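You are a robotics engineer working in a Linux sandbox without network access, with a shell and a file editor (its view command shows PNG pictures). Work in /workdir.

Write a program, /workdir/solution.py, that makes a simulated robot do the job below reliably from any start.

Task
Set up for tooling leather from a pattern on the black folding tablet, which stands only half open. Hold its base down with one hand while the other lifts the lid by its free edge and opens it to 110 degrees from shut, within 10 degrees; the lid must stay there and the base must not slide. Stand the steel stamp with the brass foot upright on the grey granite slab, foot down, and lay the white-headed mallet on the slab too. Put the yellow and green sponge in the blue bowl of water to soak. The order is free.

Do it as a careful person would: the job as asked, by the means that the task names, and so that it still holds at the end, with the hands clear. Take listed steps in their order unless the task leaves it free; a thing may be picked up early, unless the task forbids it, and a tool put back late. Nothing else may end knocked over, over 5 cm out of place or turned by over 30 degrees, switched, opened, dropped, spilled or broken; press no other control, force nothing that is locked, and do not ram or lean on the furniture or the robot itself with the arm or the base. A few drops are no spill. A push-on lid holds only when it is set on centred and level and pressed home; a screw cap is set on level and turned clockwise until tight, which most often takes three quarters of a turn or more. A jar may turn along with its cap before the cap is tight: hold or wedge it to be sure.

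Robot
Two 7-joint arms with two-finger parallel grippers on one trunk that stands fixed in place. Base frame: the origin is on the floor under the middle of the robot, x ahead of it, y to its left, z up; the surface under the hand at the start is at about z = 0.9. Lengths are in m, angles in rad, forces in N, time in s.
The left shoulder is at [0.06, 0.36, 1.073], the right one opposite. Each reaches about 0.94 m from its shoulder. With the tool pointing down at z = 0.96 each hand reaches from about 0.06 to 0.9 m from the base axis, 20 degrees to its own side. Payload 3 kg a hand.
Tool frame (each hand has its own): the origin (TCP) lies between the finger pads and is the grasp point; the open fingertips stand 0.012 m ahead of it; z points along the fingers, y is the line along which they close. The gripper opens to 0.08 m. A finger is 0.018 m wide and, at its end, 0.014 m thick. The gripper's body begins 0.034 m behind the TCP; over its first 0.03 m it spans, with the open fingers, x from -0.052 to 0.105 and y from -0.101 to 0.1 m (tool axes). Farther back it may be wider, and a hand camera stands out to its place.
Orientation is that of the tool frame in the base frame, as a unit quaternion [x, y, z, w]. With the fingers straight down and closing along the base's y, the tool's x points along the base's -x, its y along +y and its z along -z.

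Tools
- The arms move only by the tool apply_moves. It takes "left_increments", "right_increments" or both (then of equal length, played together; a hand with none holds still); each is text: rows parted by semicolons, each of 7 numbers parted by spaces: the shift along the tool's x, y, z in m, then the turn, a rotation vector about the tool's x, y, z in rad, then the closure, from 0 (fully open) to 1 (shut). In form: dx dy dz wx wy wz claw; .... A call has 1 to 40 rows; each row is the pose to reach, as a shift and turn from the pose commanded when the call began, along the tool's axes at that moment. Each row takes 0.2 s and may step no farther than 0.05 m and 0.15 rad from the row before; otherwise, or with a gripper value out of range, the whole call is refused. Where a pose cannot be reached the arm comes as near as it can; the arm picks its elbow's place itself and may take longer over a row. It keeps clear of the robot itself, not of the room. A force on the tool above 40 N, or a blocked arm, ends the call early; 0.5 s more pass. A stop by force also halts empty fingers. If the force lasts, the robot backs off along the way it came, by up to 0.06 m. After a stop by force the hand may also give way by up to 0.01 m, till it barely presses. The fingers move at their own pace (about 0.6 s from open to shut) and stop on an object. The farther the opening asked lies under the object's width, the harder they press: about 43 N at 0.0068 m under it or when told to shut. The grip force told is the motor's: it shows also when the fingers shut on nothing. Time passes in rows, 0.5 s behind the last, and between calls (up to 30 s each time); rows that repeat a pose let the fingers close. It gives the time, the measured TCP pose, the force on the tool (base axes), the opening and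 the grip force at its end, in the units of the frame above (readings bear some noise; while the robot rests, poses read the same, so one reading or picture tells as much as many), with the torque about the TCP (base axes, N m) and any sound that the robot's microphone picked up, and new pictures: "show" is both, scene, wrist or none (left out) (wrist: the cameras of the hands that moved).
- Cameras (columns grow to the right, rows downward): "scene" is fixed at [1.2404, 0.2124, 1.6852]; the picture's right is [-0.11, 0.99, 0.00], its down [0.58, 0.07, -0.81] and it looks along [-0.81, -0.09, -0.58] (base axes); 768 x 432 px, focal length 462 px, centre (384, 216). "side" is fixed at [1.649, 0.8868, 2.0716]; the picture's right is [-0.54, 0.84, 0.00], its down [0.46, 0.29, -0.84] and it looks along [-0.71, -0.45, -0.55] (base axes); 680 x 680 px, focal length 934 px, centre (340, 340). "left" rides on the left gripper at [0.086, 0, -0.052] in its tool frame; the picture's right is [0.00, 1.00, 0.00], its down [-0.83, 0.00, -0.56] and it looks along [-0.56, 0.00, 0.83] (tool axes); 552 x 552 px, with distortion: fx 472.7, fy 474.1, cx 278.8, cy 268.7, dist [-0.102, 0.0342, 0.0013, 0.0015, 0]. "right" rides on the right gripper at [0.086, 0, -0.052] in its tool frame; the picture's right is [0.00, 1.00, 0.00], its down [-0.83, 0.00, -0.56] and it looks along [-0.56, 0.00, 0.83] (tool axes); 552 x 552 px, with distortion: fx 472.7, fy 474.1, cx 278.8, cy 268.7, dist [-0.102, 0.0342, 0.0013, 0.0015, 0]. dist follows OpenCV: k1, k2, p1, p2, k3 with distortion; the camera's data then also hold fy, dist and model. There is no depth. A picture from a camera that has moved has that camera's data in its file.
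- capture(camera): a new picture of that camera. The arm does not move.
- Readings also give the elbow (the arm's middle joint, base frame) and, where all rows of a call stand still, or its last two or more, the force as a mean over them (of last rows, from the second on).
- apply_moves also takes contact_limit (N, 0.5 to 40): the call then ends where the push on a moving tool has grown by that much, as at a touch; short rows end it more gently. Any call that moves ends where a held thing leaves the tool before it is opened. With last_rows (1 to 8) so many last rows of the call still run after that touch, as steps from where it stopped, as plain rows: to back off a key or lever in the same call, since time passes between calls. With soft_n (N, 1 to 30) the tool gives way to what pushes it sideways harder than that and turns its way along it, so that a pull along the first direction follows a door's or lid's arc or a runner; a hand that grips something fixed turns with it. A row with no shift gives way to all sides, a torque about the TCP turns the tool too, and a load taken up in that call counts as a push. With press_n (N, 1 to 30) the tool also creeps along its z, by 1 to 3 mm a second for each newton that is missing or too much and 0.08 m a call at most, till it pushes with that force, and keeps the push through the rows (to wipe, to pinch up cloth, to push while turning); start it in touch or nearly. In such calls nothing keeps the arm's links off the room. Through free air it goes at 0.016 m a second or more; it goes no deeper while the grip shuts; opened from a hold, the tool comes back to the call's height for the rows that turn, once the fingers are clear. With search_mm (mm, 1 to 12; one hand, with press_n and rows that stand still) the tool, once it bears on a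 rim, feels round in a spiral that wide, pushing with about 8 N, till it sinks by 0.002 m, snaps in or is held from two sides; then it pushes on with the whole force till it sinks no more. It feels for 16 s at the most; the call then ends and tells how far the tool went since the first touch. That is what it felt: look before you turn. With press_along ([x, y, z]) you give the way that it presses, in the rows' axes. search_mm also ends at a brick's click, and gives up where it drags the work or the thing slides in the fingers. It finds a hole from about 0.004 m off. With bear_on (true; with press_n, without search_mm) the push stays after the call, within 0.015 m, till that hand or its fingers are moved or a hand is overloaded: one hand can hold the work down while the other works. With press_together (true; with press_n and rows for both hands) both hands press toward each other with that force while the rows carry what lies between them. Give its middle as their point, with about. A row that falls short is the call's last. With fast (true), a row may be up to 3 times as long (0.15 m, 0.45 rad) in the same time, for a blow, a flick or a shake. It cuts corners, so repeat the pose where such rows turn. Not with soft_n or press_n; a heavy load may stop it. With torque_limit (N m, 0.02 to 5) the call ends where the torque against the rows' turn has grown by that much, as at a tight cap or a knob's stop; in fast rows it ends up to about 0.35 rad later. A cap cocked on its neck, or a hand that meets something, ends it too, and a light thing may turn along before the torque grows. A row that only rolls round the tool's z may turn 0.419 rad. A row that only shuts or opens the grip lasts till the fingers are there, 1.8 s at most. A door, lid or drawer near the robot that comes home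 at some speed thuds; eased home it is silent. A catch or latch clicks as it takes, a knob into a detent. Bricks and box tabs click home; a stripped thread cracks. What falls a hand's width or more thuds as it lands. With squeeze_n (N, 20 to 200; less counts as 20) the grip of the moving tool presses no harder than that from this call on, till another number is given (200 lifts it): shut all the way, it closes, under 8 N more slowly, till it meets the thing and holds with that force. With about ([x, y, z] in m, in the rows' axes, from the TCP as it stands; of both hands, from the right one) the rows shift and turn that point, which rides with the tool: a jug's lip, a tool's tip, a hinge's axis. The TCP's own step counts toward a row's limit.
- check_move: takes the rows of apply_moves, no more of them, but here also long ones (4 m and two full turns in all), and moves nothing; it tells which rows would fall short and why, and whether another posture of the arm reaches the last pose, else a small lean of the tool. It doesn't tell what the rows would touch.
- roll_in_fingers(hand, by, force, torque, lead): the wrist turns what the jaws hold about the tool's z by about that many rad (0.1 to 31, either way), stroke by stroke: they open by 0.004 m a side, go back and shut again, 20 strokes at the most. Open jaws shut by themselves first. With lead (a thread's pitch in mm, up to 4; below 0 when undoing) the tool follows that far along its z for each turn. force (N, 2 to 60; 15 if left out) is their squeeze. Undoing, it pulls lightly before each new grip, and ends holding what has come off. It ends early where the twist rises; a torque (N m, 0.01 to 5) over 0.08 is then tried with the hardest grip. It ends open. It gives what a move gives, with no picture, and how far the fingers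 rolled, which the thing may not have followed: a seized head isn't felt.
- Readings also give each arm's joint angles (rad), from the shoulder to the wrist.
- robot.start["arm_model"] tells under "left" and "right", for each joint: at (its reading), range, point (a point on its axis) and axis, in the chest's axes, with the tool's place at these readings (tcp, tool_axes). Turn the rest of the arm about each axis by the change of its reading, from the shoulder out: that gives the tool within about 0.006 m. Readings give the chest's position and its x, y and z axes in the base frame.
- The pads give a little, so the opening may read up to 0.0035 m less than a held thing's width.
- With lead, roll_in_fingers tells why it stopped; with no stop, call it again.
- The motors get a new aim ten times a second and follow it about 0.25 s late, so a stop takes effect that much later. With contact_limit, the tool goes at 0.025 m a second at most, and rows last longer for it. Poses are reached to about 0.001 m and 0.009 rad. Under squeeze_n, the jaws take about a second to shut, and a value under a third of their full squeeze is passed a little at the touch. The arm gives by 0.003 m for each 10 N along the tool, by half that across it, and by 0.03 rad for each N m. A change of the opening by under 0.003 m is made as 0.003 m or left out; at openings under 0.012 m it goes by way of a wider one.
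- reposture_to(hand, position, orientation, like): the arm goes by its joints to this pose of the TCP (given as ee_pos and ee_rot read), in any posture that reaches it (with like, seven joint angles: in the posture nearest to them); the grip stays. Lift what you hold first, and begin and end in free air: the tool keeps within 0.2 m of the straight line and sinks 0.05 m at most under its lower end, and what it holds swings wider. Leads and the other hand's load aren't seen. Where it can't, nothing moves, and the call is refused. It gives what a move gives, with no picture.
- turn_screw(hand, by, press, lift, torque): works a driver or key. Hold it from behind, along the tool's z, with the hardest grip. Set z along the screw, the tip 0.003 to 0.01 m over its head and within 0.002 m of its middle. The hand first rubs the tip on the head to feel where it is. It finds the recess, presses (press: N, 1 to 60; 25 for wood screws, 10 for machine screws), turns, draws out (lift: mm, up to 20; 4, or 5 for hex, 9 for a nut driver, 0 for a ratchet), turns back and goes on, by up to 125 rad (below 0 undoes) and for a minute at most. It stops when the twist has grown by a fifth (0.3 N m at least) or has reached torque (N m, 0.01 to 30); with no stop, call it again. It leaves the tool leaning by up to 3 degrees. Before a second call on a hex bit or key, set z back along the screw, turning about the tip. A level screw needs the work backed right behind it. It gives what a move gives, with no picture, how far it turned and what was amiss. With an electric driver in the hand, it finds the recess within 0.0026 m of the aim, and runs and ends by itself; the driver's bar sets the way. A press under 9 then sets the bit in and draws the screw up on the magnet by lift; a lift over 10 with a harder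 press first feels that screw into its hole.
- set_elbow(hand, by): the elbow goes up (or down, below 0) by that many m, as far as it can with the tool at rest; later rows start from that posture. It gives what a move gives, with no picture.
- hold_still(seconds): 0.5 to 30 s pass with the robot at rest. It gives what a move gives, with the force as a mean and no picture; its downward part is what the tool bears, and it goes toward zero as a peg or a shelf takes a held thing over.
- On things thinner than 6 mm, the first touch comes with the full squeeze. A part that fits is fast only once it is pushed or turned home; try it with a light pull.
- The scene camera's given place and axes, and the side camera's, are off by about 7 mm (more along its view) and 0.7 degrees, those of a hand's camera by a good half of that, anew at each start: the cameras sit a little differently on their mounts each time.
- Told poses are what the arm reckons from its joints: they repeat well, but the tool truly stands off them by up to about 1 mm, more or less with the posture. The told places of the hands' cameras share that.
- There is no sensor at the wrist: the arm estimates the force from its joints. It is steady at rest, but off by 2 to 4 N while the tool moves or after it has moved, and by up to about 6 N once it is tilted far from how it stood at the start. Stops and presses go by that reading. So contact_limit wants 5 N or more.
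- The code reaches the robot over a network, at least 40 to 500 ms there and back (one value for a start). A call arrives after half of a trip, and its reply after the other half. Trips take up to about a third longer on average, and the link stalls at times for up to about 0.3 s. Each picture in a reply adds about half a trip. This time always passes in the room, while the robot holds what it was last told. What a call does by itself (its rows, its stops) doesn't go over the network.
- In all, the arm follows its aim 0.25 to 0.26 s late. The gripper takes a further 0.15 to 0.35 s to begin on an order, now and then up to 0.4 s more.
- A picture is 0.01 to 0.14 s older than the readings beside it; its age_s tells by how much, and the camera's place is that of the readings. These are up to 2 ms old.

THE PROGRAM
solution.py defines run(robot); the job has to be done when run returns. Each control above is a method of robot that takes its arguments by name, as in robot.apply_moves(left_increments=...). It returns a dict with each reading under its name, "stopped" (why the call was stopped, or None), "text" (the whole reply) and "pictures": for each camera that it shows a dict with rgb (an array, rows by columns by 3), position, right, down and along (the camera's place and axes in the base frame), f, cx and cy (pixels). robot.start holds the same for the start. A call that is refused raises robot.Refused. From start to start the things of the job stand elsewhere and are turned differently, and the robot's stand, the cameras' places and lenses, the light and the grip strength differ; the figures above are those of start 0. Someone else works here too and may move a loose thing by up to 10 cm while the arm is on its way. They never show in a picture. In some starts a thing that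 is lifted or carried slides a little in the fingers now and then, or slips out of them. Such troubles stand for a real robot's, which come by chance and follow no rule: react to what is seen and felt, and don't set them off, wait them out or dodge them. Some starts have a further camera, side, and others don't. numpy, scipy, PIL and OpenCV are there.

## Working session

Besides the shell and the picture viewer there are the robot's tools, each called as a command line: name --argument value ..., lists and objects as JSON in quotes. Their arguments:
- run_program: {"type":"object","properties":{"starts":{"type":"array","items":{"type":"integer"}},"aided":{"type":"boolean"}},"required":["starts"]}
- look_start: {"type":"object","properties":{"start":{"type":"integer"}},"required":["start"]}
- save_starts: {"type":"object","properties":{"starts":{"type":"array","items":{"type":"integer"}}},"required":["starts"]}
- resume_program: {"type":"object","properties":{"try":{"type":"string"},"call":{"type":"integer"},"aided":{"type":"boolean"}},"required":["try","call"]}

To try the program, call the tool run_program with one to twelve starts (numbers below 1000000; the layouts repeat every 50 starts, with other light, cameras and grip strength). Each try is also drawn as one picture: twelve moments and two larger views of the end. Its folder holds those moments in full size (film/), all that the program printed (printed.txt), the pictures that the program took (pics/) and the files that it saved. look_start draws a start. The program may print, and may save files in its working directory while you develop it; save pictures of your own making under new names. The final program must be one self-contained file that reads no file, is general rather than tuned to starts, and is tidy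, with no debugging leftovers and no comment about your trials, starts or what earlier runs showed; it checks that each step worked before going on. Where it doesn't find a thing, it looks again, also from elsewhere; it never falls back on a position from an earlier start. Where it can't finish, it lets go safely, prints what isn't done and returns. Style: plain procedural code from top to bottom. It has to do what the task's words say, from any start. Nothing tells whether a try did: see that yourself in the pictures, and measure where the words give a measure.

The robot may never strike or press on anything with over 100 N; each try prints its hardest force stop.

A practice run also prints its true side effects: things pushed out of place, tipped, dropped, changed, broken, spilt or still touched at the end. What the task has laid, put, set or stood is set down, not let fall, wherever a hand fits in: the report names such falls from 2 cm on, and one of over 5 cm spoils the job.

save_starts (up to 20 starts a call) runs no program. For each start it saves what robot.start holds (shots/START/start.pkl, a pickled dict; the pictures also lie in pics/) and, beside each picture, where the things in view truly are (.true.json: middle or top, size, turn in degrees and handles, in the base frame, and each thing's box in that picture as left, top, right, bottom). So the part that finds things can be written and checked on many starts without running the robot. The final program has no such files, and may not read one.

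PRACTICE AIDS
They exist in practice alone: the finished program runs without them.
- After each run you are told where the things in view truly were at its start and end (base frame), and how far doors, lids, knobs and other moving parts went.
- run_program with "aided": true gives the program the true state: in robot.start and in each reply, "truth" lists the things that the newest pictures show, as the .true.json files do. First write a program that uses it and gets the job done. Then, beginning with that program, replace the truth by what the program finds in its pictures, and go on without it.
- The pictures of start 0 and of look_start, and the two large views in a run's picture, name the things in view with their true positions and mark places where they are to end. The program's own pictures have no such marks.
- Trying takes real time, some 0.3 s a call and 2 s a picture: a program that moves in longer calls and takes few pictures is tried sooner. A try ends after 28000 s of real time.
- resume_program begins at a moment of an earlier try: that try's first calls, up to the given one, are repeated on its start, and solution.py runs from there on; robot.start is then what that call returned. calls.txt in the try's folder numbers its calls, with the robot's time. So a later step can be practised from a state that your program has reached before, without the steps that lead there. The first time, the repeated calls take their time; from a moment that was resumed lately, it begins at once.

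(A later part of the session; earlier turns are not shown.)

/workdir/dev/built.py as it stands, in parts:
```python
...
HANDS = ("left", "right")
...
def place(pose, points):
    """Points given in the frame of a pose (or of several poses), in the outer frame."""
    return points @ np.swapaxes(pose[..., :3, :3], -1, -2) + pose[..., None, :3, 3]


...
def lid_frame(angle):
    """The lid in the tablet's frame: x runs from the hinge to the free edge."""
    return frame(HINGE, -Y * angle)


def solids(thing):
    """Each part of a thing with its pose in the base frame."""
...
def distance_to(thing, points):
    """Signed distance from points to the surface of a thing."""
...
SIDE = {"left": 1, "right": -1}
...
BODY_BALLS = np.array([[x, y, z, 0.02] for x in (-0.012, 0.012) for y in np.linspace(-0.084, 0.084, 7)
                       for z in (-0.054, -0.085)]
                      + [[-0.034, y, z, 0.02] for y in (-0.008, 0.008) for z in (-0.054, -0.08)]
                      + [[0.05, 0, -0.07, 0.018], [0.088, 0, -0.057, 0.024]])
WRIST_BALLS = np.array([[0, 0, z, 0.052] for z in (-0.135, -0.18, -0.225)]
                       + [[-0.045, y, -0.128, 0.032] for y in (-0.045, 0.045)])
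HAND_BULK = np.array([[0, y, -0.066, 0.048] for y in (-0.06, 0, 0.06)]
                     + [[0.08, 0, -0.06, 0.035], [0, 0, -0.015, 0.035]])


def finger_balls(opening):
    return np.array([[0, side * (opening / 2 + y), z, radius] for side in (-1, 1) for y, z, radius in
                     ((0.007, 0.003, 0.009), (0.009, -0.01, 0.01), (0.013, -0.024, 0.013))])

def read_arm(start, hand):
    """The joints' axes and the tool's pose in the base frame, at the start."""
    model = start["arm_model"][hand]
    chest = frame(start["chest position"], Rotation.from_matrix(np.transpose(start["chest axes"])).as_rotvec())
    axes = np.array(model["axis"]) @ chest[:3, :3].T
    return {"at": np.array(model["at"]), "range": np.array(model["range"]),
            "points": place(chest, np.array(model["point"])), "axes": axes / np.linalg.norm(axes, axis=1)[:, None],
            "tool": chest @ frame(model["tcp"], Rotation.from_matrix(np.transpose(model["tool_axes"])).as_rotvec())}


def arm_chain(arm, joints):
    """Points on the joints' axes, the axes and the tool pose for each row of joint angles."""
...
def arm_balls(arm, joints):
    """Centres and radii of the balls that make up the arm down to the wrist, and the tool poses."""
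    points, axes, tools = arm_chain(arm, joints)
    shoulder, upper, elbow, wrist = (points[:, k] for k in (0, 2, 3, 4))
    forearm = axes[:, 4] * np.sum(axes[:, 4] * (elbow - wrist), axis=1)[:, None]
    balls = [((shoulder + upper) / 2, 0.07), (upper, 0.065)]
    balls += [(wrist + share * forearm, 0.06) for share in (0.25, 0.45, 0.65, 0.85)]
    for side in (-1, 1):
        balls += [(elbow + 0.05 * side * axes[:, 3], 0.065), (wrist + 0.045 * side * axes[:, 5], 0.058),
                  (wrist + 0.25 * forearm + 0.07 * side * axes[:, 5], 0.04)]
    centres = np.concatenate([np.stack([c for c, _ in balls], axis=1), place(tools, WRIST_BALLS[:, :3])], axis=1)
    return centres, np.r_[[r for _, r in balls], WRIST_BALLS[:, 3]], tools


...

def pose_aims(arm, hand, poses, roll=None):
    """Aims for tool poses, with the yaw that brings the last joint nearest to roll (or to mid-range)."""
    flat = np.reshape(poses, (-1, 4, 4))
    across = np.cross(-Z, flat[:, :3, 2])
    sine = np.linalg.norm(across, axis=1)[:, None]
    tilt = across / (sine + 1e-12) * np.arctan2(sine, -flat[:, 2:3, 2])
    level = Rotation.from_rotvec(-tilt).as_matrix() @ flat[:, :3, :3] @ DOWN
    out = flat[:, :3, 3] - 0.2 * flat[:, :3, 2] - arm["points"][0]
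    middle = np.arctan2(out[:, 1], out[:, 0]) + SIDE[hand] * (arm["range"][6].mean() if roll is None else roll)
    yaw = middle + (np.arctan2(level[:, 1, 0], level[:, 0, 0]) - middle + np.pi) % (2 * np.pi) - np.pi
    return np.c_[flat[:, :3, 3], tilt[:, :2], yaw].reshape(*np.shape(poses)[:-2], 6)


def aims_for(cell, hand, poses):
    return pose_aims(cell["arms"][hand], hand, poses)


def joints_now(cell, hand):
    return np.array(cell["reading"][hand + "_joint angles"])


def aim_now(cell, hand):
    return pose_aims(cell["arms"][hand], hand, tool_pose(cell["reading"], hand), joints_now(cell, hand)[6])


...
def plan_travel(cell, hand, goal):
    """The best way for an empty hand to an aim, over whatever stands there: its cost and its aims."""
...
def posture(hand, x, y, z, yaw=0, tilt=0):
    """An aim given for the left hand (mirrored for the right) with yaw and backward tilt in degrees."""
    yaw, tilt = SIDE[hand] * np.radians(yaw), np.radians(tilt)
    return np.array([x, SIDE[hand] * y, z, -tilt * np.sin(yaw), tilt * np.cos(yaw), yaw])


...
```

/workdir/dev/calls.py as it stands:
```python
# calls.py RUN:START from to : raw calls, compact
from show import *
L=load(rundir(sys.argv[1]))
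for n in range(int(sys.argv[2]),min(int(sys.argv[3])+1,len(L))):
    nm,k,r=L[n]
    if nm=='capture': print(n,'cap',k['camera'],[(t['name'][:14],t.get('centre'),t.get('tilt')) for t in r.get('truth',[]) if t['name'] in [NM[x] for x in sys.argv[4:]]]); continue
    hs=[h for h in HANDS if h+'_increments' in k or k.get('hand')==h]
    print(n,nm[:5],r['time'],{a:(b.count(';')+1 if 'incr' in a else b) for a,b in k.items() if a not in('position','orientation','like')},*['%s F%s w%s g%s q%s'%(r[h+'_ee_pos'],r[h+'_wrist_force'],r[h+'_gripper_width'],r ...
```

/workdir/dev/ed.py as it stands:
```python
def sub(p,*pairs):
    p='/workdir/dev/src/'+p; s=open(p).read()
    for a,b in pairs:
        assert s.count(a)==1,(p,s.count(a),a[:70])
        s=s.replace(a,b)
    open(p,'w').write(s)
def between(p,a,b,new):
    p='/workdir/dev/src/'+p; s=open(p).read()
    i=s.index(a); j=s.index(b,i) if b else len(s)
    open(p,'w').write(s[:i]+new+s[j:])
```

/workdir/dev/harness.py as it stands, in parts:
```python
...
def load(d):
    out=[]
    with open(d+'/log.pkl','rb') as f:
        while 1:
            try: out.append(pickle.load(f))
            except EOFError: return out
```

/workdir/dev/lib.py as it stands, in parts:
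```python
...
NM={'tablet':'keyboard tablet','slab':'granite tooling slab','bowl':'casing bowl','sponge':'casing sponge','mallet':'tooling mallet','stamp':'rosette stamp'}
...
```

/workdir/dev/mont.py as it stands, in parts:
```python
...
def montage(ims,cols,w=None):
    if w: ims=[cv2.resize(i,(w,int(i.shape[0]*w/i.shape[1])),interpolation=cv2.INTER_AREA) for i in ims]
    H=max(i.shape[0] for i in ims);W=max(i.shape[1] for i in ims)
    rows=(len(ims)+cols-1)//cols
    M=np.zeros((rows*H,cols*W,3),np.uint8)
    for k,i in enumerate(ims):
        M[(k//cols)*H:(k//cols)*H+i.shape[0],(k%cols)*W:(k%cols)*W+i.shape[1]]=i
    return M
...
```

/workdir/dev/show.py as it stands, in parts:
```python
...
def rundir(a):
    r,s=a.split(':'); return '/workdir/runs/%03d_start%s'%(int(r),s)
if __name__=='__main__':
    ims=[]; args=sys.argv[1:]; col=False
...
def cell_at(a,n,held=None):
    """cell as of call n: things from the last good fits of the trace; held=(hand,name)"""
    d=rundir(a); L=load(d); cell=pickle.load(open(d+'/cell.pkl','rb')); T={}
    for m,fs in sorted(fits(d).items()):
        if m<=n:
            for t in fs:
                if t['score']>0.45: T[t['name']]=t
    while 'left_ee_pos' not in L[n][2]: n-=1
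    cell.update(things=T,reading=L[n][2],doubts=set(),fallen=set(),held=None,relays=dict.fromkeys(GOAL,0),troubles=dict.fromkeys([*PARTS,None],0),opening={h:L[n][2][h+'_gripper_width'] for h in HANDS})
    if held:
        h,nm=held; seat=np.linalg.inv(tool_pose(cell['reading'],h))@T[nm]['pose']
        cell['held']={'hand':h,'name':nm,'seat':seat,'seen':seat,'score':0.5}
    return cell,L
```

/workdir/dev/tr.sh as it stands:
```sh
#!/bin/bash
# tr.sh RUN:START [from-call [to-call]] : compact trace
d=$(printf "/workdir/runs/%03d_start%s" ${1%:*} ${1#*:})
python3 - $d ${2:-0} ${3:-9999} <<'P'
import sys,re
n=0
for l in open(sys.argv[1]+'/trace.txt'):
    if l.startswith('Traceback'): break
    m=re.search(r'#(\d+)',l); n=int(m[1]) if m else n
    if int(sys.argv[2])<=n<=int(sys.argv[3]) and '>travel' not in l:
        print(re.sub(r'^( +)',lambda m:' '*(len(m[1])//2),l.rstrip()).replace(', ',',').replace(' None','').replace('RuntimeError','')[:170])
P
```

```bash
cd /workdir/dev; ./tr.sh 17:38 34 48 | cut -c1-190; python calls.py 17:38 35 45 | cut -c1-250; echo; ./tr.sh 17:39 140 160 | cut -c1-190;  python calls.py 17:39 151 156 | cut -c1-250; python calls.py 17:39 63 70 mallet | cut -c1-250; python - <<'E'
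from show import *
L=load(rundir('17:39'))
for n in (54,55,56,60,63,66,67,68,70):
    print(n,[(t.get('centre'),t.get('yaw')) for t in L[n][2].get('truth',[]) if t['name']==NM['mallet']])
E
```

```text
<choose_transfer #34 [0.4111,left,P[0.0429,-0.0,0.002][-0.0,-174.0,-0.0],False]  cpu 2.0
>transfer #34 t=72.0  mallet [left,P[0.0429,-0.0,0.002][-0.0,-174.0,-0.0],False]
 >pick #34 t=72.0  left mallet P[0.0429,-0.0,0.002][-0.0,-174.0,-0.0]
   <follow #36 l [0.6539,-0.019,1.0045] F[0.5,0.8,0.8] w0.0501 g0.1
  <refine #38 <mallet 0.76 P[0.6497,0.0365,0.925][2.3,2.4,-88.0]>
  <follow #39 l [0.6519,-0.0126,0.9637] F[-0.2,0.8,1.0] w0.0501 g0.1
  <refine #41 <mallet 0.64 P[0.6494,0.0367,0.925][2.3,2.4,-87.9]>
  <follow #42 l [0.6523,-0.0055,0.928] F[1.1,0.6,0.0] w0.0501 g0.1
   <set_opening #43 0.0234 l [0.6516,-0.006,0.9272] F[1.5,1.2,3.8] w0.0234 g29.4
  <close_on #44 True
   <refine #46 <mallet 0.65 P[0.6499,0.0359,0.9242][2.2,1.9,-88.0]>
  <seen_in_hand #46 [P[0.0409,-0.0003,0.0096][-0.0,173.4,0.0],0.6466]
 >look_in_hand #47 t=97.1
35 apply 78.0 {'left_increments': 13} [0.5541, 0.1783, 1.1858] F[-0.4, 0.8, 0.3] w0.0501 g0.1 q[0.44, -0.09, -0.05, 1.87, -0.1, 1.4, -0.58] 
36 apply 81.3 {'left_increments': 12} [0.6539, -0.019, 1.0045] F[0.5, 0.8, 0.8] w0.0501 g0.1 q[0.57, 0.61, 0.04, 1.34, -0.15, 1.28, -0.89] 
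37 hold_ 82.6 {'seconds': 0.5} 
38 cap left []
39 apply 85.7 {'left_increments': 7, 'contact_limit': 10} [0.6519, -0.0126, 0.9637] F[-0.2, 0.8, 1.0] w0.0501 g0.1 q[0.56, 0.63, 0.04, 1.42, -0.16, 1.19, -0.87] 
40 hold_ 87.0 {'seconds': 0.5} 
41 cap left []
42 apply 90.2 {'left_increments': 7, 'contact_limit': 10} [0.6523, -0.0055, 0.928] F[1.1, 0.6, 0.0] w0.0501 g0.1 q[0.55, 0.65, 0.04, 1.48, -0.17, 1.1, -0.87] 
43 apply 92.0 {'left_increments': 3, 'squeeze_n': 200} [0.6516, -0.006, 0.9272] F[1.5, 1.2, 3.8] w0.0234 g29.4 q[0.56, 0.65, 0.04, 1.48, -0.17, 1.11, -0.86] 
44 hold_ 93.5 {'seconds': 0.6} 
45 hold_ 94.8 {'seconds': 0.5} 

    <set_opening #140 0.0000 l [0.6392,0.2754,1.0737] F[2.7,-1.5,-0.5] w0.0 g23.0
    <set_opening #142 0.0504 l [0.6392,0.2754,1.0737] F[2.7,-1.3,-0.6] w0.0504 g0.0
   <close_on #142 False
 <refine #144 <stamp 0.74 P[0.6411,0.2752,0.94][0.0,0.0,-2.0]>
>get_clear #144 t=261.3
 <follow #145 l [0.6391,0.2755,1.1336] F[1.8,-0.5,-0.6] w0.0504 g0.2
  <follow #147 l [0.3809,0.521,1.3] F[1.9,0.1,0.0] w0.0504 g0.2
<choose_transfer #147 [3.6951,right,P[0.0,0.0,0.013][0.0,172.0,0.0],True]  cpu 3.2
>transfer #147 t=271.3  sponge [right,P[0.0,0.0,0.013][0.0,172.0,0.0],True]
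 >pick #147 t=271.3  right sponge P[0.0,0.0,0.013][0.0,172.0,0.0]
   <follow #148 r [0.5257,-0.3313,1.0084] F[-0.1,0.0,1.4] w0.0798 g0.0
  <refine #150 <sponge 0.87 P[0.5342,-0.3228,0.916][0.0,0.0,41.1]>
  <follow #151 r [0.5291,-0.3264,0.9683] F[0.6,-1.2,1.3] w0.0798 g0.0
  <refine #153 <sponge 0.76 P[0.5344,-0.3226,0.916][0.0,0.0,41.0]>
  <follow #154 r [0.5349,-0.323,0.9288] F[0.9,-0.2,1.5] w0.0798 g0.0
   <set_opening #155 0.0378 r [0.5351,-0.3229,0.9296] F[0.8,-0.1,3.8] w0.0378 g6.8
  <close_on #156 True
   <refine #158 <sponge 0.44 P[0.5341,-0.3241,0.9184][-0.5,0.2,40.9]>
  <seen_in_hand #158 [P[0.003,-0.0001,0.0109][0.0,-172.0,0.0],0.4360]
151 apply 282.0 {'right_increments': 7, 'contact_limit': 10} [0.5291, -0.3264, 0.9683] F[0.6, -1.2, 1.3] w0.0798 g0.0 q[0.39, -0.13, -0.34, 2.54, 0.08, 0.62, -0.72] 
152 hold_ 283.1 {'seconds': 0.5} 
153 cap right []
154 apply 285.5 {'right_increments': 7, 'contact_limit': 10} [0.5349, -0.323, 0.9288] F[0.9, -0.2, 1.5] w0.0798 g0.0 q[0.4, -0.02, -0.34, 2.54, 0.14, 0.51, -0.77] 
155 apply 288.5 {'right_increments': 3, 'squeeze_n': 20} [0.5351, -0.3229, 0.9296] F[0.8, -0.1, 3.8] w0.0378 g6.8 q[0.4, -0.02, -0.34, 2.54, 0.14, 0.51, -0.77] 
156 hold_ 289.7 {'seconds': 0.6} 
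63 cap right [('tooling mallet', [0.764, -0.006, 0.929], 2)]
64 apply 113.2 {'right_increments': 12} [0.533, -0.2949, 1.1546] F[0.6, 0.8, -1.1] w0.0497 g0.0 q[0.71, -0.3, -0.51, 2.14, -0.16, 1.27, 0.02] 
65 apply 116.0 {'right_increments': 11} [0.3794, -0.5193, 1.3009] F[-0.3, 0.3, 0.8] w0.0497 g0.0 q[0.42, -0.73, -0.53, 2.02, -0.35, 1.77, -0.06] 
66 repos 117.4 {'hand': 'right'} [0.3801, -0.5198, 1.3002] F[1.7, -0.2, 1.6] w0.0497 g0.0 q[0.09, -0.63, -0.35, 2.03, -0.21, 1.71, -0.22] 
67 apply 122.8 {'left_increments': 12} [0.5438, 0.2396, 1.1518] F[0.8, 0.5, 0.0] w0.05 g0.1 q[0.2, -0.19, 0.04, 2.08, 0.01, 1.26, 0.5] 
68 apply 125.9 {'left_increments': 12} [0.7082, -0.0373, 1.0073] F[0.1, 1.1, 0.0] w0.05 g0.0 q[0.47, 0.78, 0.14, 1.08, -0.1, 1.29, 1.12] 
69 hold_ 127.0 {'seconds': 0.5} 
70 cap left [('tooling mallet', [0.699, -0.078, 0.919], 3)]
54 [([0.764, -0.006, 0.929], -150.0)]
55 [([0.764, -0.006, 0.929], -150.0)]
56 [([0.764, -0.006, 0.929], -150.0)]
60 [([0.764, -0.006, 0.929], -150.0)]
63 [([0.764, -0.006, 0.929], -150.0)]
66 [([0.764, -0.006, 0.929], -150.0)]
67 [([0.764, -0.006, 0.929], -150.0)]
68 [([0.699, -0.078, 0.919], -153.0)]
70 [([0.699, -0.078, 0.919], -153.0)]
```

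```bash
cd /workdir/dev; cat > gap.py <<'E'
from show import *
def report(a,n,hand,name='tablet'):
    cell,L=cell_at(a,min(n,34)); arm=cell['arms'][hand]; q=np.array(L[n][2][hand+'_joint angles'])[None]
    c,r,tools=arm_balls(arm,q); c=np.concatenate([c,place(tools,BODY_BALLS[:,:3])],axis=1)[0]; r=np.r_[r,BODY_BALLS[:,3]]
    t=cell['things'][name]; g=distance_to(t,c)-r; k=np.argsort(g)[:3]
    P,A,T=arm_chain(arm,q)
    lid=solids(t)[1]; pts=place(lid[0],lid[1]['points'])
    print(a,n,'nearest',[(int(i),round(g[i],4)) for i in k],'wrist',P[0,4].round(3),'elbow',P[0,3].round(3),'ax5',A[0,5].round(2))
    # lid corner in wrist frame (forearm dir, joint6 axis, cross) and tool frame
    edge=place(t['pose']@lid_frame(t['lid']),np.array([[0.229,y,0] for y in np.linspace(-0.125,0.125,26)]))
    e=edge[np.argmin(np.linalg.norm(edge-c[k[0]],axis=1))]
    f=A[0,4]*np.sign(A[0,4]@(P[0,3]-P[0,4])); B=np.stack([f,A[0,5],np.cross(f,A[0,5])])
    print('  edge pt',e.round(3),'in wrist frame',(B@(e-P[0,4])).round(3),'in tool',place(np.linalg.inv(T[0]),e[None])[0].round(3))
if __name__=='__main__':
    for n in (39,42,43): report('17:38',n,'left')
    for n in (151,154,155): report('17:39',n,'right')
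E
python gap.py; cp ../solution.py /tmp/sol_dbg.py; cat > ../solution.py <<'E'
def run(robot):
    for c in ("scene", "side", "left", "right"):
        try: robot.capture(camera=c)
        except Exception as e: print(e)
E
```

```text
17:38 39 nearest [(7, np.float64(0.0393)), (8, np.float64(0.0513)), (2, np.float64(0.0637))] wrist [0.584 0.009 1.176] elbow [0.272 0.223 1.281] ax5 [0.61 0.78 0.12]
  edge pt [ 0.472 -0.033  1.119] in wrist frame [ 0.034 -0.109  0.069] in tool [ 0.01  -0.181 -0.156]
17:38 42 nearest [(8, np.float64(0.023)), (7, np.float64(0.0234)), (2, np.float64(0.0444))] wrist [0.583 0.017 1.141] elbow [0.277 0.223 1.275] ax5 [0.62 0.78 0.12]
  edge pt [0.471 0.007 1.119] in wrist frame [ 0.062 -0.08   0.054] in tool [ 0.048 -0.18  -0.187]
17:38 43 nearest [(8, np.float64(0.0225)), (7, np.float64(0.0227)), (2, np.float64(0.043))] wrist [0.583 0.014 1.141] elbow [0.277 0.221 1.274] ax5 [0.62 0.77 0.12]
  edge pt [0.471 0.007 1.119] in wrist frame [ 0.063 -0.078  0.055] in tool [ 0.05  -0.179 -0.186]
17:39 151 nearest [(29, np.float64(0.0254)), (30, np.float64(0.0286)), (43, np.float64(0.0423))] wrist [ 0.42  -0.344  1.164] elbow [ 0.104 -0.371  1.396] ax5 [0.01 1.   0.1 ]
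  edge pt [ 0.423 -0.207  1.119] in wrist frame [-0.045  0.133  0.036] in tool [-0.019  0.16  -0.149]
17:39 154 nearest [(10, np.float64(0.0198)), (29, np.float64(0.0235)), (30, np.float64(0.0242))] wrist [ 0.426 -0.335  1.125] elbow [ 0.137 -0.356  1.39 ] ax5 [0.05 1.   0.09]
  edge pt [ 0.423 -0.207  1.119] in wrist frame [-0.008  0.127  0.017] in tool [-0.017  0.16  -0.191]
17:39 155 nearest [(10, np.float64(0.0202)), (29, np.float64(0.0231)), (30, np.float64(0.0241))] wrist [ 0.426 -0.335  1.126] elbow [ 0.136 -0.357  1.391] ax5 [0.05 1.   0.09]
  edge pt [ 0.423 -0.207  1.119] in wrist frame [-0.01   0.127  0.018] in tool [-0.017  0.16  -0.19 ]
```

resume_program --try "017_start38" --call 42

```text
start 38: the program ran to its end; ended at 92 s after 4 calls; force stops 0; side effects: tablet lid is still touched; picture: runs/018_start38/film.png
truly, at the start (base frame, m): keyboard tablet middle [0.459, -0.119, 0.913], turned -88.0 degrees; tablet lid middle [0.418, -0.121, 1.02], turned to 59.8 degrees (shut 0.0, open 126.0); rosette stamp middle [0.46, 0.081, 0.949], turned -109.0 degrees; granite tooling slab top [0.705, 0.325, 0.94], turned -90.0 degrees; tooling mallet middle [0.653, -0.071, 0.919], turned 92.0 degrees; casing sponge middle [0.472, -0.378, 0.916]; casing bowl middle [0.49, 0.451, 0.929], turned 153.0 degrees; shift key middle [0.505, -0.214, 0.913], slid to -0.0 (shut 0.0, open 0.002); control key middle [0.523, -0.205, 0.913], slid to -0.0 (shut 0.0, open 0.002); function key middle [0.523, -0.222, 0.913], slid to -0.0 (shut 0.0, open 0.002); caps key middle [0.487, -0.219, 0.913], slid to -0.0 (shut 0.0, open 0.002); z key middle [0.504, -0.188, 0.913], slid to -0.0 (shut 0.0, open 0.002); alt key middle [0.522, -0.187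, 0.913], slid to -0.0 (shut 0.0, open 0.002); a key middle [0.486, -0.197, 0.913], slid to -0.0 (shut 0.0, open 0.002); s key middle [0.485, -0.18, 0.913], slid to -0.0 (shut 0.0, open 0.002); x key middle [0.503, -0.171, 0.913], slid to -0.0 (shut 0.0, open 0.002)
truly, at the end (base frame, m): keyboard tablet middle [0.455, -0.118, 0.913], turned -87.0 degrees; tablet lid middle [0.417, -0.12, 1.018], turned to 57.9 degrees (shut 0.0, open 126.0); rosette stamp middle [0.46, 0.081, 0.949], turned -109.0 degrees; granite tooling slab top [0.705, 0.325, 0.94], turned -90.0 degrees; tooling mallet middle [0.653, -0.071, 0.919], turned 92.0 degrees; casing sponge middle [0.472, -0.378, 0.916]; casing bowl middle [0.49, 0.451, 0.929], turned 153.0 degrees; felt buffing block middle [0.675, 0.115, 0.916], turned -15.0 degrees; forward arrow key middle [0.508, -0.01, 0.913], slid to -0.0 (shut 0.0, open 0.002); slash key middle [0.49, -0.012, 0.913], slid to -0.0 (shut 0.0, open 0.002); enter key middle [0.472, -0.018, 0.913], slid to -0.0 (shut 0.0, open 0.002); close bracket key middle [0.454, -0.013, 0.913], slid to -0.0 (shut 0.0, open 0.002); open bracket key middle [0.455, -0.03, 0.913], slid to -0.0 (shut 0.0, open 0.002); wallet middle [0.815, 0.115, 0.909], turned 10.0 degrees; command key middle [0.518, -0.166, 0.913], slid to -0.0 (shut 0.0, open 0.002); delete key middle [0.436, -0.016, 0.913], slid to -0.0 (shut 0.0, open 0.002)
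truly, parts that move: tablet lid turns from 0 (shut) to 126 (open) degrees: 59.8 at the start, 57.9 to 59.8 on the way, 57.9 at the end; shift key slides from 0 (shut) to 2 (open) mm: -0 at the start, -0 to -0 on the way, -0 at the end; control key slides from 0 (shut) to 2 (open) mm: -0 at the start, -0 to -0 on the way, -0 at the end; function key slides from 0 (shut) to 2 (open) mm: -0 at the start, -0 to -0 on the way, -0 at the end; caps key slides from 0 (shut) to 2 (open) mm: -0 at the start, -0 to -0 on the way, -0 at the end; z key slides from 0 (shut) to 2 (open) mm: -0 at the start, -0 to -0 on the way, -0 at the end; alt key slides from 0 (shut) to 2 (open) mm: -0 at the start, -0 to -0 on the way, -0 at the end; a key slides from 0 (shut) to 2 (open) mm: -0 at the start, -0 to -0 on the way, -0 at the end
```

resume_program --try "017_start39" --call 154

```text
start 39: the program ran to its end; ended at 286 s after 4 calls; force stops 0; side effects: none; picture: runs/019_start39/film.png
truly, at the start (base frame, m): keyboard tablet middle [0.436, -0.082, 0.913], turned 91.0 degrees; tablet lid middle [0.477, -0.081, 1.02], turned to 59.8 degrees (shut 0.0, open 126.0); rosette stamp middle [0.529, 0.375, 0.949], turned -138.0 degrees; granite tooling slab top [0.705, 0.275, 0.94], turned -90.0 degrees; tooling mallet middle [0.736, -0.204, 0.919], turned -89.0 degrees; casing sponge middle [0.534, -0.323, 0.916]; casing bowl middle [0.392, 0.5, 0.929], turned -180.0 degrees; equals key middle [0.45, -0.166, 0.913], slid to -0.0 (shut 0.0, open 0.002); minus key middle [0.45, -0.149, 0.913], slid to -0.0 (shut 0.0, open 0.002); delete key middle [0.451, -0.185, 0.913], slid to -0.0 (shut 0.0, open 0.002); open bracket key middle [0.432,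 -0.17, 0.913], slid to -0.0 (shut 0.0, open 0.002); p key middle [0.432, -0.152, 0.913], slid to -0.0 (shut 0.0, open 0.002); close bracket key middle [0.433, -0.187, 0.913], slid to -0.0 (shut 0.0, open 0.002); zero key middle [0.45, -0.131, 0.913], slid to -0.0 (shut 0.0, open 0.002); o key middle [0.432, -0.135, 0.913], slid to -0.0 (shut 0.0, open 0.002); semicolon key middle [0.414, -0.158, 0.913], slid to -0.0 (shut 0.0, open 0.002)
truly, at the end (base frame, m): keyboard tablet middle [0.438, -0.078, 0.913], turned 91.0 degrees; tablet lid middle [0.475, -0.077, 1.017], turned to 57.0 degrees (shut 0.0, open 126.0); rosette stamp middle [0.64, 0.276, 0.989], turned -131.0 degrees; granite tooling slab top [0.705, 0.275, 0.94], turned -90.0 degrees; tooling mallet middle [0.763, 0.278, 0.959], turned -100.0 degrees; casing sponge middle [0.534, -0.323, 0.916]; casing bowl middle [0.392, 0.5, 0.929], turned -180.0 degrees; delete key middle [0.454, -0.181, 0.913], slid to -0.0 (shut 0.0, open 0.002); close bracket key middle [0.435, -0.183, 0.913], slid to -0.0 (shut 0.0, open 0.002); equals key middle [0.453, -0.162, 0.913], slid to -0.0 (shut 0.0, open 0.002); open bracket key middle [0.435, -0.166, 0.913], slid to -0.0 (shut 0.0, open 0.002); enter key middle [0.417, -0.177, 0.913], slid to -0.0 (shut 0.0, open 0.002); slash key middle [0.399, -0.182, 0.913], slid to -0.0 (shut 0.0, open 0.002); minus key middle [0.453, -0.145, 0.913], slid to -0.0 (shut 0.0, open 0.002); p key middle [0.434, -0.149, 0.913], slid to -0.0 (shut 0.0, open 0.002); semicolon key middle [0.416, -0.154, 0.913], slid to -0.0 (shut 0.0, open 0.002)
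truly, parts that move: tablet lid turns from 0 (shut) to 126 (open) degrees: 59.8 at the start, 57 to 59.8 on the way, 57 at the end; equals key slides from 0 (shut) to 2 (open) mm: -0 at the start, -0 to -0 on the way, -0 at the end; minus key slides from 0 (shut) to 2 (open) mm: -0 at the start, -0 to -0 on the way, -0 at the end; delete key slides from 0 (shut) to 2 (open) mm: -0 at the start, -0 to -0 on the way, -0 at the end; open bracket key slides from 0 (shut) to 2 (open) mm: -0 at the start, -0 to -0 on the way, -0 at the end; p key slides from 0 (shut) to 2 (open) mm: -0 at the start, -0 to -0 on the way, -0 at the end; close bracket key slides from 0 (shut) to 2 (open) mm: -0 at the start, -0 to -0 on the way, -0 at the end; zero key slides from 0 (shut) to 2 (open) mm: -0 at the start, -0 to -0 on the way, -0 at the end
```

```bash
cd /workdir/dev; cp /tmp/sol_dbg.py ../solution.py; ls ../runs/018_start38/pics ../runs/019_start39/pics; cat ../runs/018_start38/printed.txt; cat > z6.py <<'E'
from show import *
import json
ims=[]
for run,a,n,hand in (('018_start38','17:38',42,'left'),('019_start39','17:39',154,'right')):
    cell,L=cell_at(a,34); arm=cell['arms'][hand]; q=np.array(L[n][2][hand+'_joint angles'])[None]
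    c,r,tools=arm_balls(arm,q); c=np.concatenate([c,place(tools,BODY_BALLS[:,:3])],axis=1)[0]; r=np.r_[r,BODY_BALLS[:,3]]
    for f in sorted(glob.glob('../runs/%s/pics/*.png'%run)):
        if not ('scene' in f or 'side' in f) or '/000' in f: continue
        j=json.load(open(f[:-4]+'.json')); j=j.get('camera',j) if isinstance(j.get('camera'),dict) else j
        im=cv2.imread(f); R=np.array([j['right'],j['down'],j['along']]); K=5 if 'scene' in f else 4
        def pr(p): l=(p-j['position'])@R.T; return l[...,:2]/l[...,2:]*j['f']+[j['cx'],j['cy']],l[...,2]
        w=arm_chain(arm,q)[0][0,4]; u,_=pr(w-0.04*Z); h=360//K
        x0,y0=(u-h).astype(int); pad=cv2.copyMakeBorder(im,200,200,200,200,cv2.BORDER_CONSTANT); crop=cv2.resize(pad[y0+200:y0+200+2*h,x0+200:x0+200+2*h],None,fx=K,fy=K,interpolation=cv2.INTER_CUBIC)
        m=np.zeros(crop.shape[:2],np.uint8); U,D=pr(c)
        for uu,d,rr in zip(U,D,r): cv2.circle(m,tuple(((uu-[x0,y0])*K).astype(int)),int(rr/d*j['f']*K),255,-1)
        crop[cv2.morphologyEx(m,cv2.MORPH_GRADIENT,np.ones((2,2)))>0]=(0,255,0)
        ims.append(crop)
cv2.imwrite('m.png',montage(ims,2,w=720))
E
python z6.py
```

```text
../runs/018_start38/pics:
054_scene.json
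054_scene.png
055_side.json
055_side.png
056_left.json
056_left.png
057_right.json
057_right.png

../runs/019_start39/pics:
185_scene.json
185_scene.png
186_side.json
186_side.png
187_left.json
187_left.png
188_right.json
188_right.png
```

View /workdir/dev/m.png

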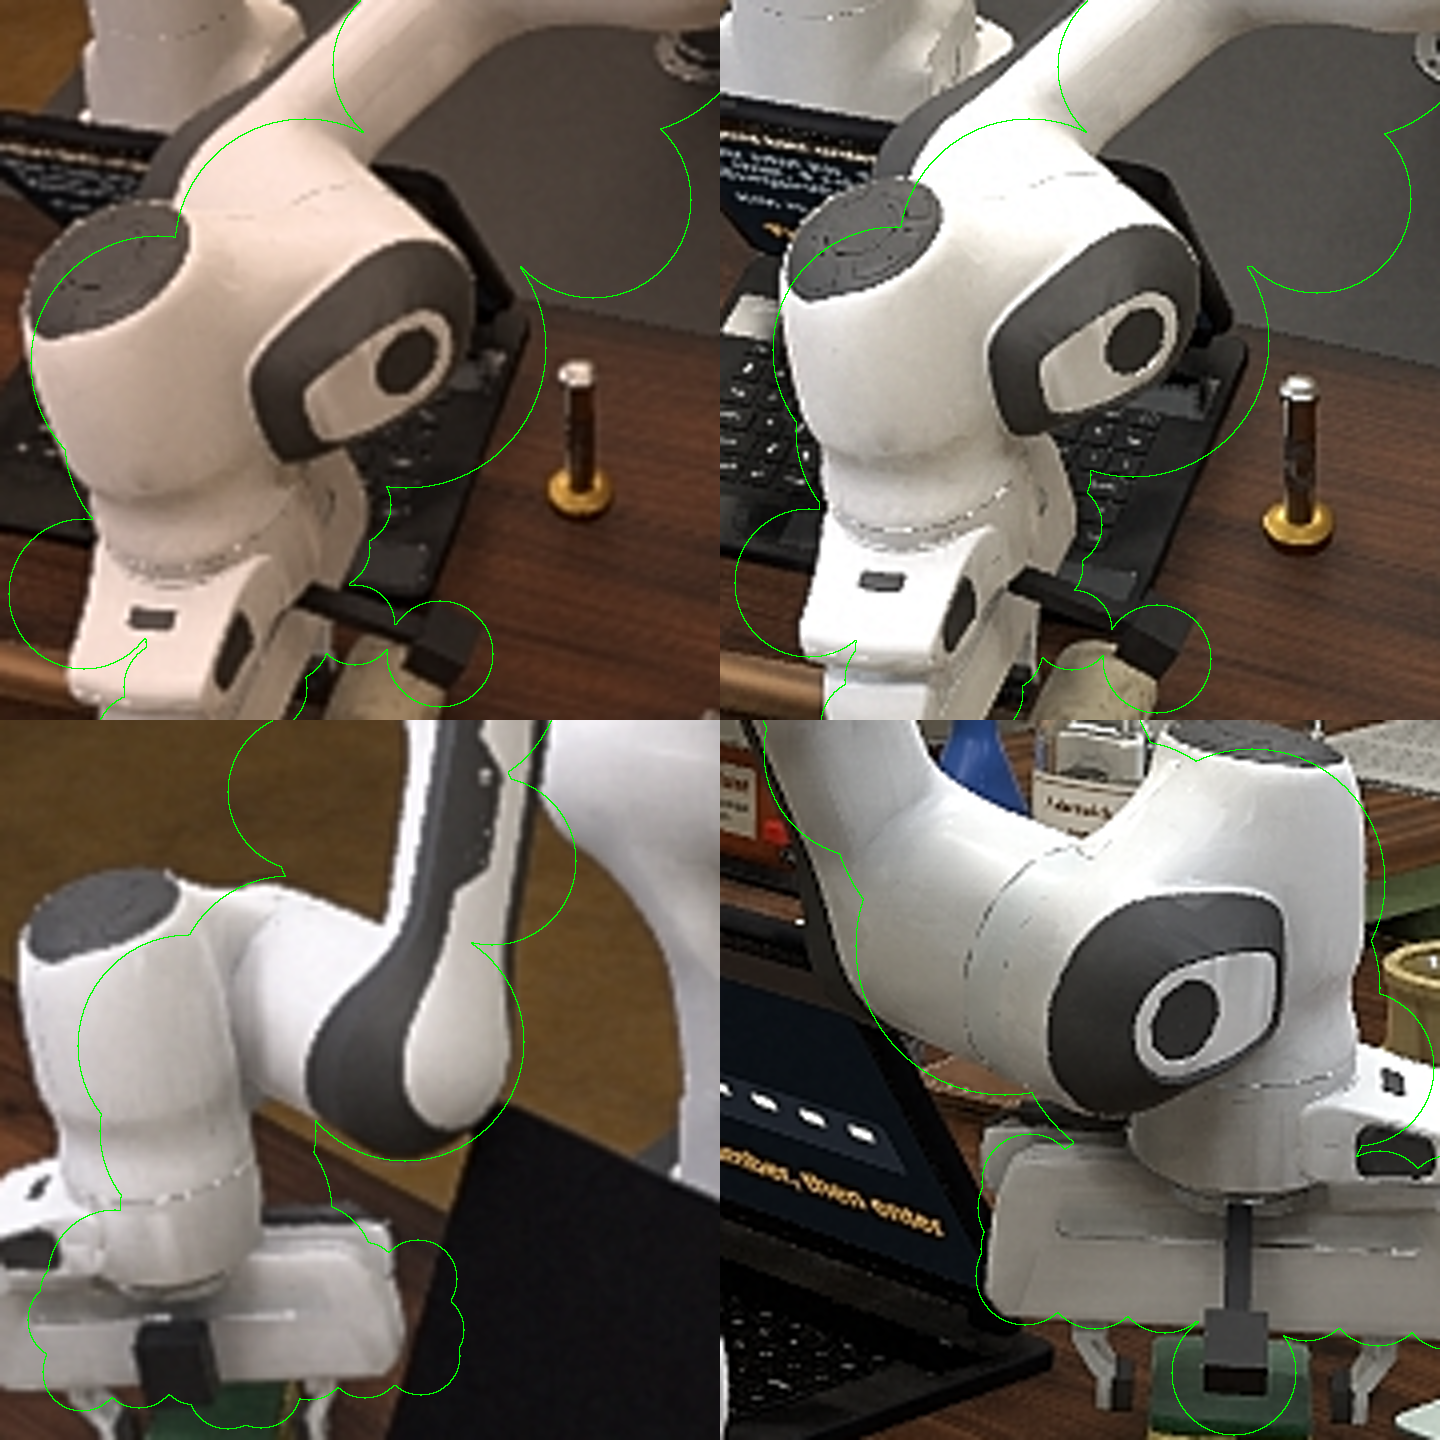

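```bash
cd /workdir/dev
cat > /tmp/e.py <<'E'
import sys; sys.path.insert(0,'/workdir/dev')
from ed import *
sub('40_arm.py',('''WRIST_BALLS = np.array([[0, 0, z, 0.052] for z in (-0.135, -0.18, -0.225)]
''','''WRIST_BALLS = np.array([[0, 0, z, 0.052] for z in (-0.135, -0.175, -0.215, -0.25)]
'''),
('''                     + [[0.08, 0, -0.06, 0.035], [0, 0, -0.015, 0.035]])
''','''                     + [[0.08, 0, -0.06, 0.035], [0, 0, -0.015, 0.035]])

# The forearm reaches round the wrist on its inner side: its balls lie so far back from the wrist and so far aside.
FOREARM_BALLS = [(0, 0), (0, 0.04), (0, 0.078), (0.055, 0.07), (0.11, 0.056), (0.165, 0.036),
                 (0.07, 0.02), (0.14, 0.005), (0.215, 0.005), (0.27, 0), (0.325, 0)]
'''),
('''    return {"at": np.array(model["at"]), "range": np.array(model["range"]),
''','''    return {"side": SIDE[hand], "at": np.array(model["at"]), "range": np.array(model["range"]),
'''),
('''    forearm = axes[:, 4] * np.sum(axes[:, 4] * (elbow - wrist), axis=1)[:, None]
    balls = [((shoulder + upper) / 2, 0.07), (upper, 0.065)]
    balls += [(wrist + share * forearm, 0.06) for share in (0.25, 0.45, 0.65, 0.85)]
    for side in (-1, 1):
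        balls += [(elbow + 0.05 * side * axes[:, 3], 0.065), (wrist + 0.045 * side * axes[:, 5], 0.058),
                  (wrist + 0.25 * forearm + 0.07 * side * axes[:, 5], 0.04)]
''','''    backward = axes[:, 4] * np.sign(np.sum(axes[:, 4] * (elbow - wrist), axis=1))[:, None]
    balls = [((shoulder + upper) / 2, 0.07), (upper, 0.065)]
    balls += [(elbow + aside * axes[:, 3], 0.065) for aside in (-0.05, 0.05)]
    balls += [(wrist + back * backward - arm["side"] * aside * axes[:, 5], 0.058) for back, aside in FOREARM_BALLS]
'''),
('''def pose_aims(arm, hand, poses, roll=None):''','''def pose_aims(arm, poses, roll=None):'''),
('''+ SIDE[hand] * (arm["range"][6].mean()''','''+ arm["side"] * (arm["range"][6].mean()'''),
('''pose_aims(cell["arms"][hand], hand, poses)''','''pose_aims(cell["arms"][hand], poses)'''),
('''pose_aims(cell["arms"][hand], hand, tool_pose''','''pose_aims(cell["arms"][hand], tool_pose'''))
E
python /tmp/e.py; python - <<'E'
s=open('show.py').read()
s=s.replace("    cell.update(things=T,","    for h in HANDS: cell['arms'][h]['side']=SIDE[h]\n    cell.update(things=T,")
open('show.py','w').write(s)
E
python gap.py | grep nearest | cut -c1-110; python z6.py; cat > z7.py <<'E'
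from show import *
import built
cell,L=cell_at('17:42',130); hand='right'
print(joints_now(cell,hand), aim_now(cell,hand), cell['arms'][hand]['range'].T)
K=built.keeps
def keeps(g,least,u):
    r=K(g,least,u); print('keeps',least,'start',g[0,0].round(3),'best min',g.min(axis=1).max().round(3),r.sum(),len(r)); return r
built.keeps=keeps
print(built.plan_travel(cell,hand,posture(hand,0.38,0.52,1.3)))
E
python z7.py;  python calls.py 17:42 113 126 | cut -c1-250
```

```text
17:38 39 nearest [(6, np.float64(0.0201)), (7, np.float64(0.0217)), (5, np.float64(0.0423))] wrist [0.584 0.00
17:38 42 nearest [(7, np.float64(-0.0061)), (6, np.float64(0.0018)), (8, np.float64(0.0176))] wrist [0.583 0.0
17:38 43 nearest [(7, np.float64(-0.0065)), (6, np.float64(0.0009)), (8, np.float64(0.0169))] wrist [0.583 0.0
17:39 151 nearest [(6, np.float64(0.0208)), (33, np.float64(0.0254)), (34, np.float64(0.0286))] wrist [ 0.42  
17:39 154 nearest [(6, np.float64(-0.0105)), (33, np.float64(0.0235)), (34, np.float64(0.0242))] wrist [ 0.426
17:39 155 nearest [(6, np.float64(-0.0098)), (33, np.float64(0.0231)), (34, np.float64(0.0241))] wrist [ 0.426
[ 2.18   0.909 -1.417  1.871  0.831  1.199  1.023] [ 0.3923  0.1544  0.9902 -0.0708 -0.1178 -0.5211] [[-2.8623 -1.7279 -2.8623  0.1047 -2.8623 -0.576  -3.6477]
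 [ 2.8623  1.7279  2.8623  3.0369  2.8623  3.1241  2.0769]]
keeps 0.04 start 0.681 best min -0.197 0 28
(np.float64(inf), array([[ 0.3923,  0.1544,  0.9902, -0.0708, -0.1178, -0.5211],
       [ 0.38  , -0.52  ,  1.3   ,  0.    ,  0.    , -0.    ],
       [ 0.38  , -0.52  ,  1.3   ,  0.    ,  0.    , -0.    ]]))
113 cap right []
114 apply 223.5 {'right_increments': 20} [0.5304, -0.3331, 1.0638] F[-1.1, 0.7, 0.8] w0.038 g6.0 q[1.38, -0.5, -1.19, 2.23, -0.49, 1.26, -2.08] 
115 apply 228.1 {'right_increments': 20} [0.5821, -0.174, 1.0635] F[-2.8, -0.2, 1.7] w0.038 g6.6 q[1.68, 0.2, -1.39, 2.03, 0.18, 1.11, -1.27] 
116 apply 232.5 {'right_increments': 19} [0.5549, -0.0289, 1.0644] F[0.6, 0.4, 1.0] w0.038 g5.7 q[1.81, 0.52, -1.38, 1.88, 0.48, 1.18, -0.3] 
117 apply 236.9 {'right_increments': 19} [0.3994, 0.1506, 1.063] F[-0.9, 1.2, 0.6] w0.038 g5.2 q[2.2, 0.85, -1.52, 1.79, 0.74, 1.31, 1.04] 
118 hold_ 237.9 {'seconds': 0.5} 
119 cap right []
120 apply 241.7 {'right_increments': 15} [0.3988, 0.1507, 0.9534] F[-1.1, 1.8, 0.9] w0.038 g6.2 q[2.14, 0.93, -1.35, 1.9, 0.87, 1.13, 1.0] 
121 apply 244.7 {'right_increments': 12, 'contact_limit': 6} [0.3995, 0.1502, 0.9311] F[-1.7, -0.7, 5.1] w0.0382 g6.6 q[2.13, 0.96, -1.32, 1.91, 0.91, 1.1, 0.99] 
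122 apply 246.2 {'right_increments': 3} [0.3993, 0.1505, 0.9301] F[-1.6, -0.4, 2.1] w0.0742 g0.1 q[2.13, 0.96, -1.31, 1.91, 0.91, 1.1, 0.99] 
123 apply 247.6 {'right_increments': 4} [0.3979, 0.1511, 0.9401] F[-1.9, 1.0, -1.0] w0.0742 g0.1 q[2.14, 0.95, -1.33, 1.9, 0.89, 1.11, 1.0] 
124 apply 249.2 {'right_increments': 3} [0.3979, 0.151, 0.94] F[-2.1, 0.9, -1.0] w0.08 g0.1 q[2.14, 0.95, -1.33, 1.9, 0.89, 1.11, 1.0] 
125 apply 251.2 {'right_increments': 7} [0.3923, 0.1544, 0.9902] F[-2.0, 0.1, 0.2] w0.08 g0.1 q[2.18, 0.91, -1.42, 1.87, 0.83, 1.2, 1.02] 
126 apply 254.0 {'right_increments': 3, 'squeeze_n': 20} [0.3923, 0.1544, 0.9902] F[-1.8, -0.1, 0.1] w0.037 g0.1 q[2.18, 0.91, -1.42, 1.87, 0.83, 1.2, 1.02] 
```

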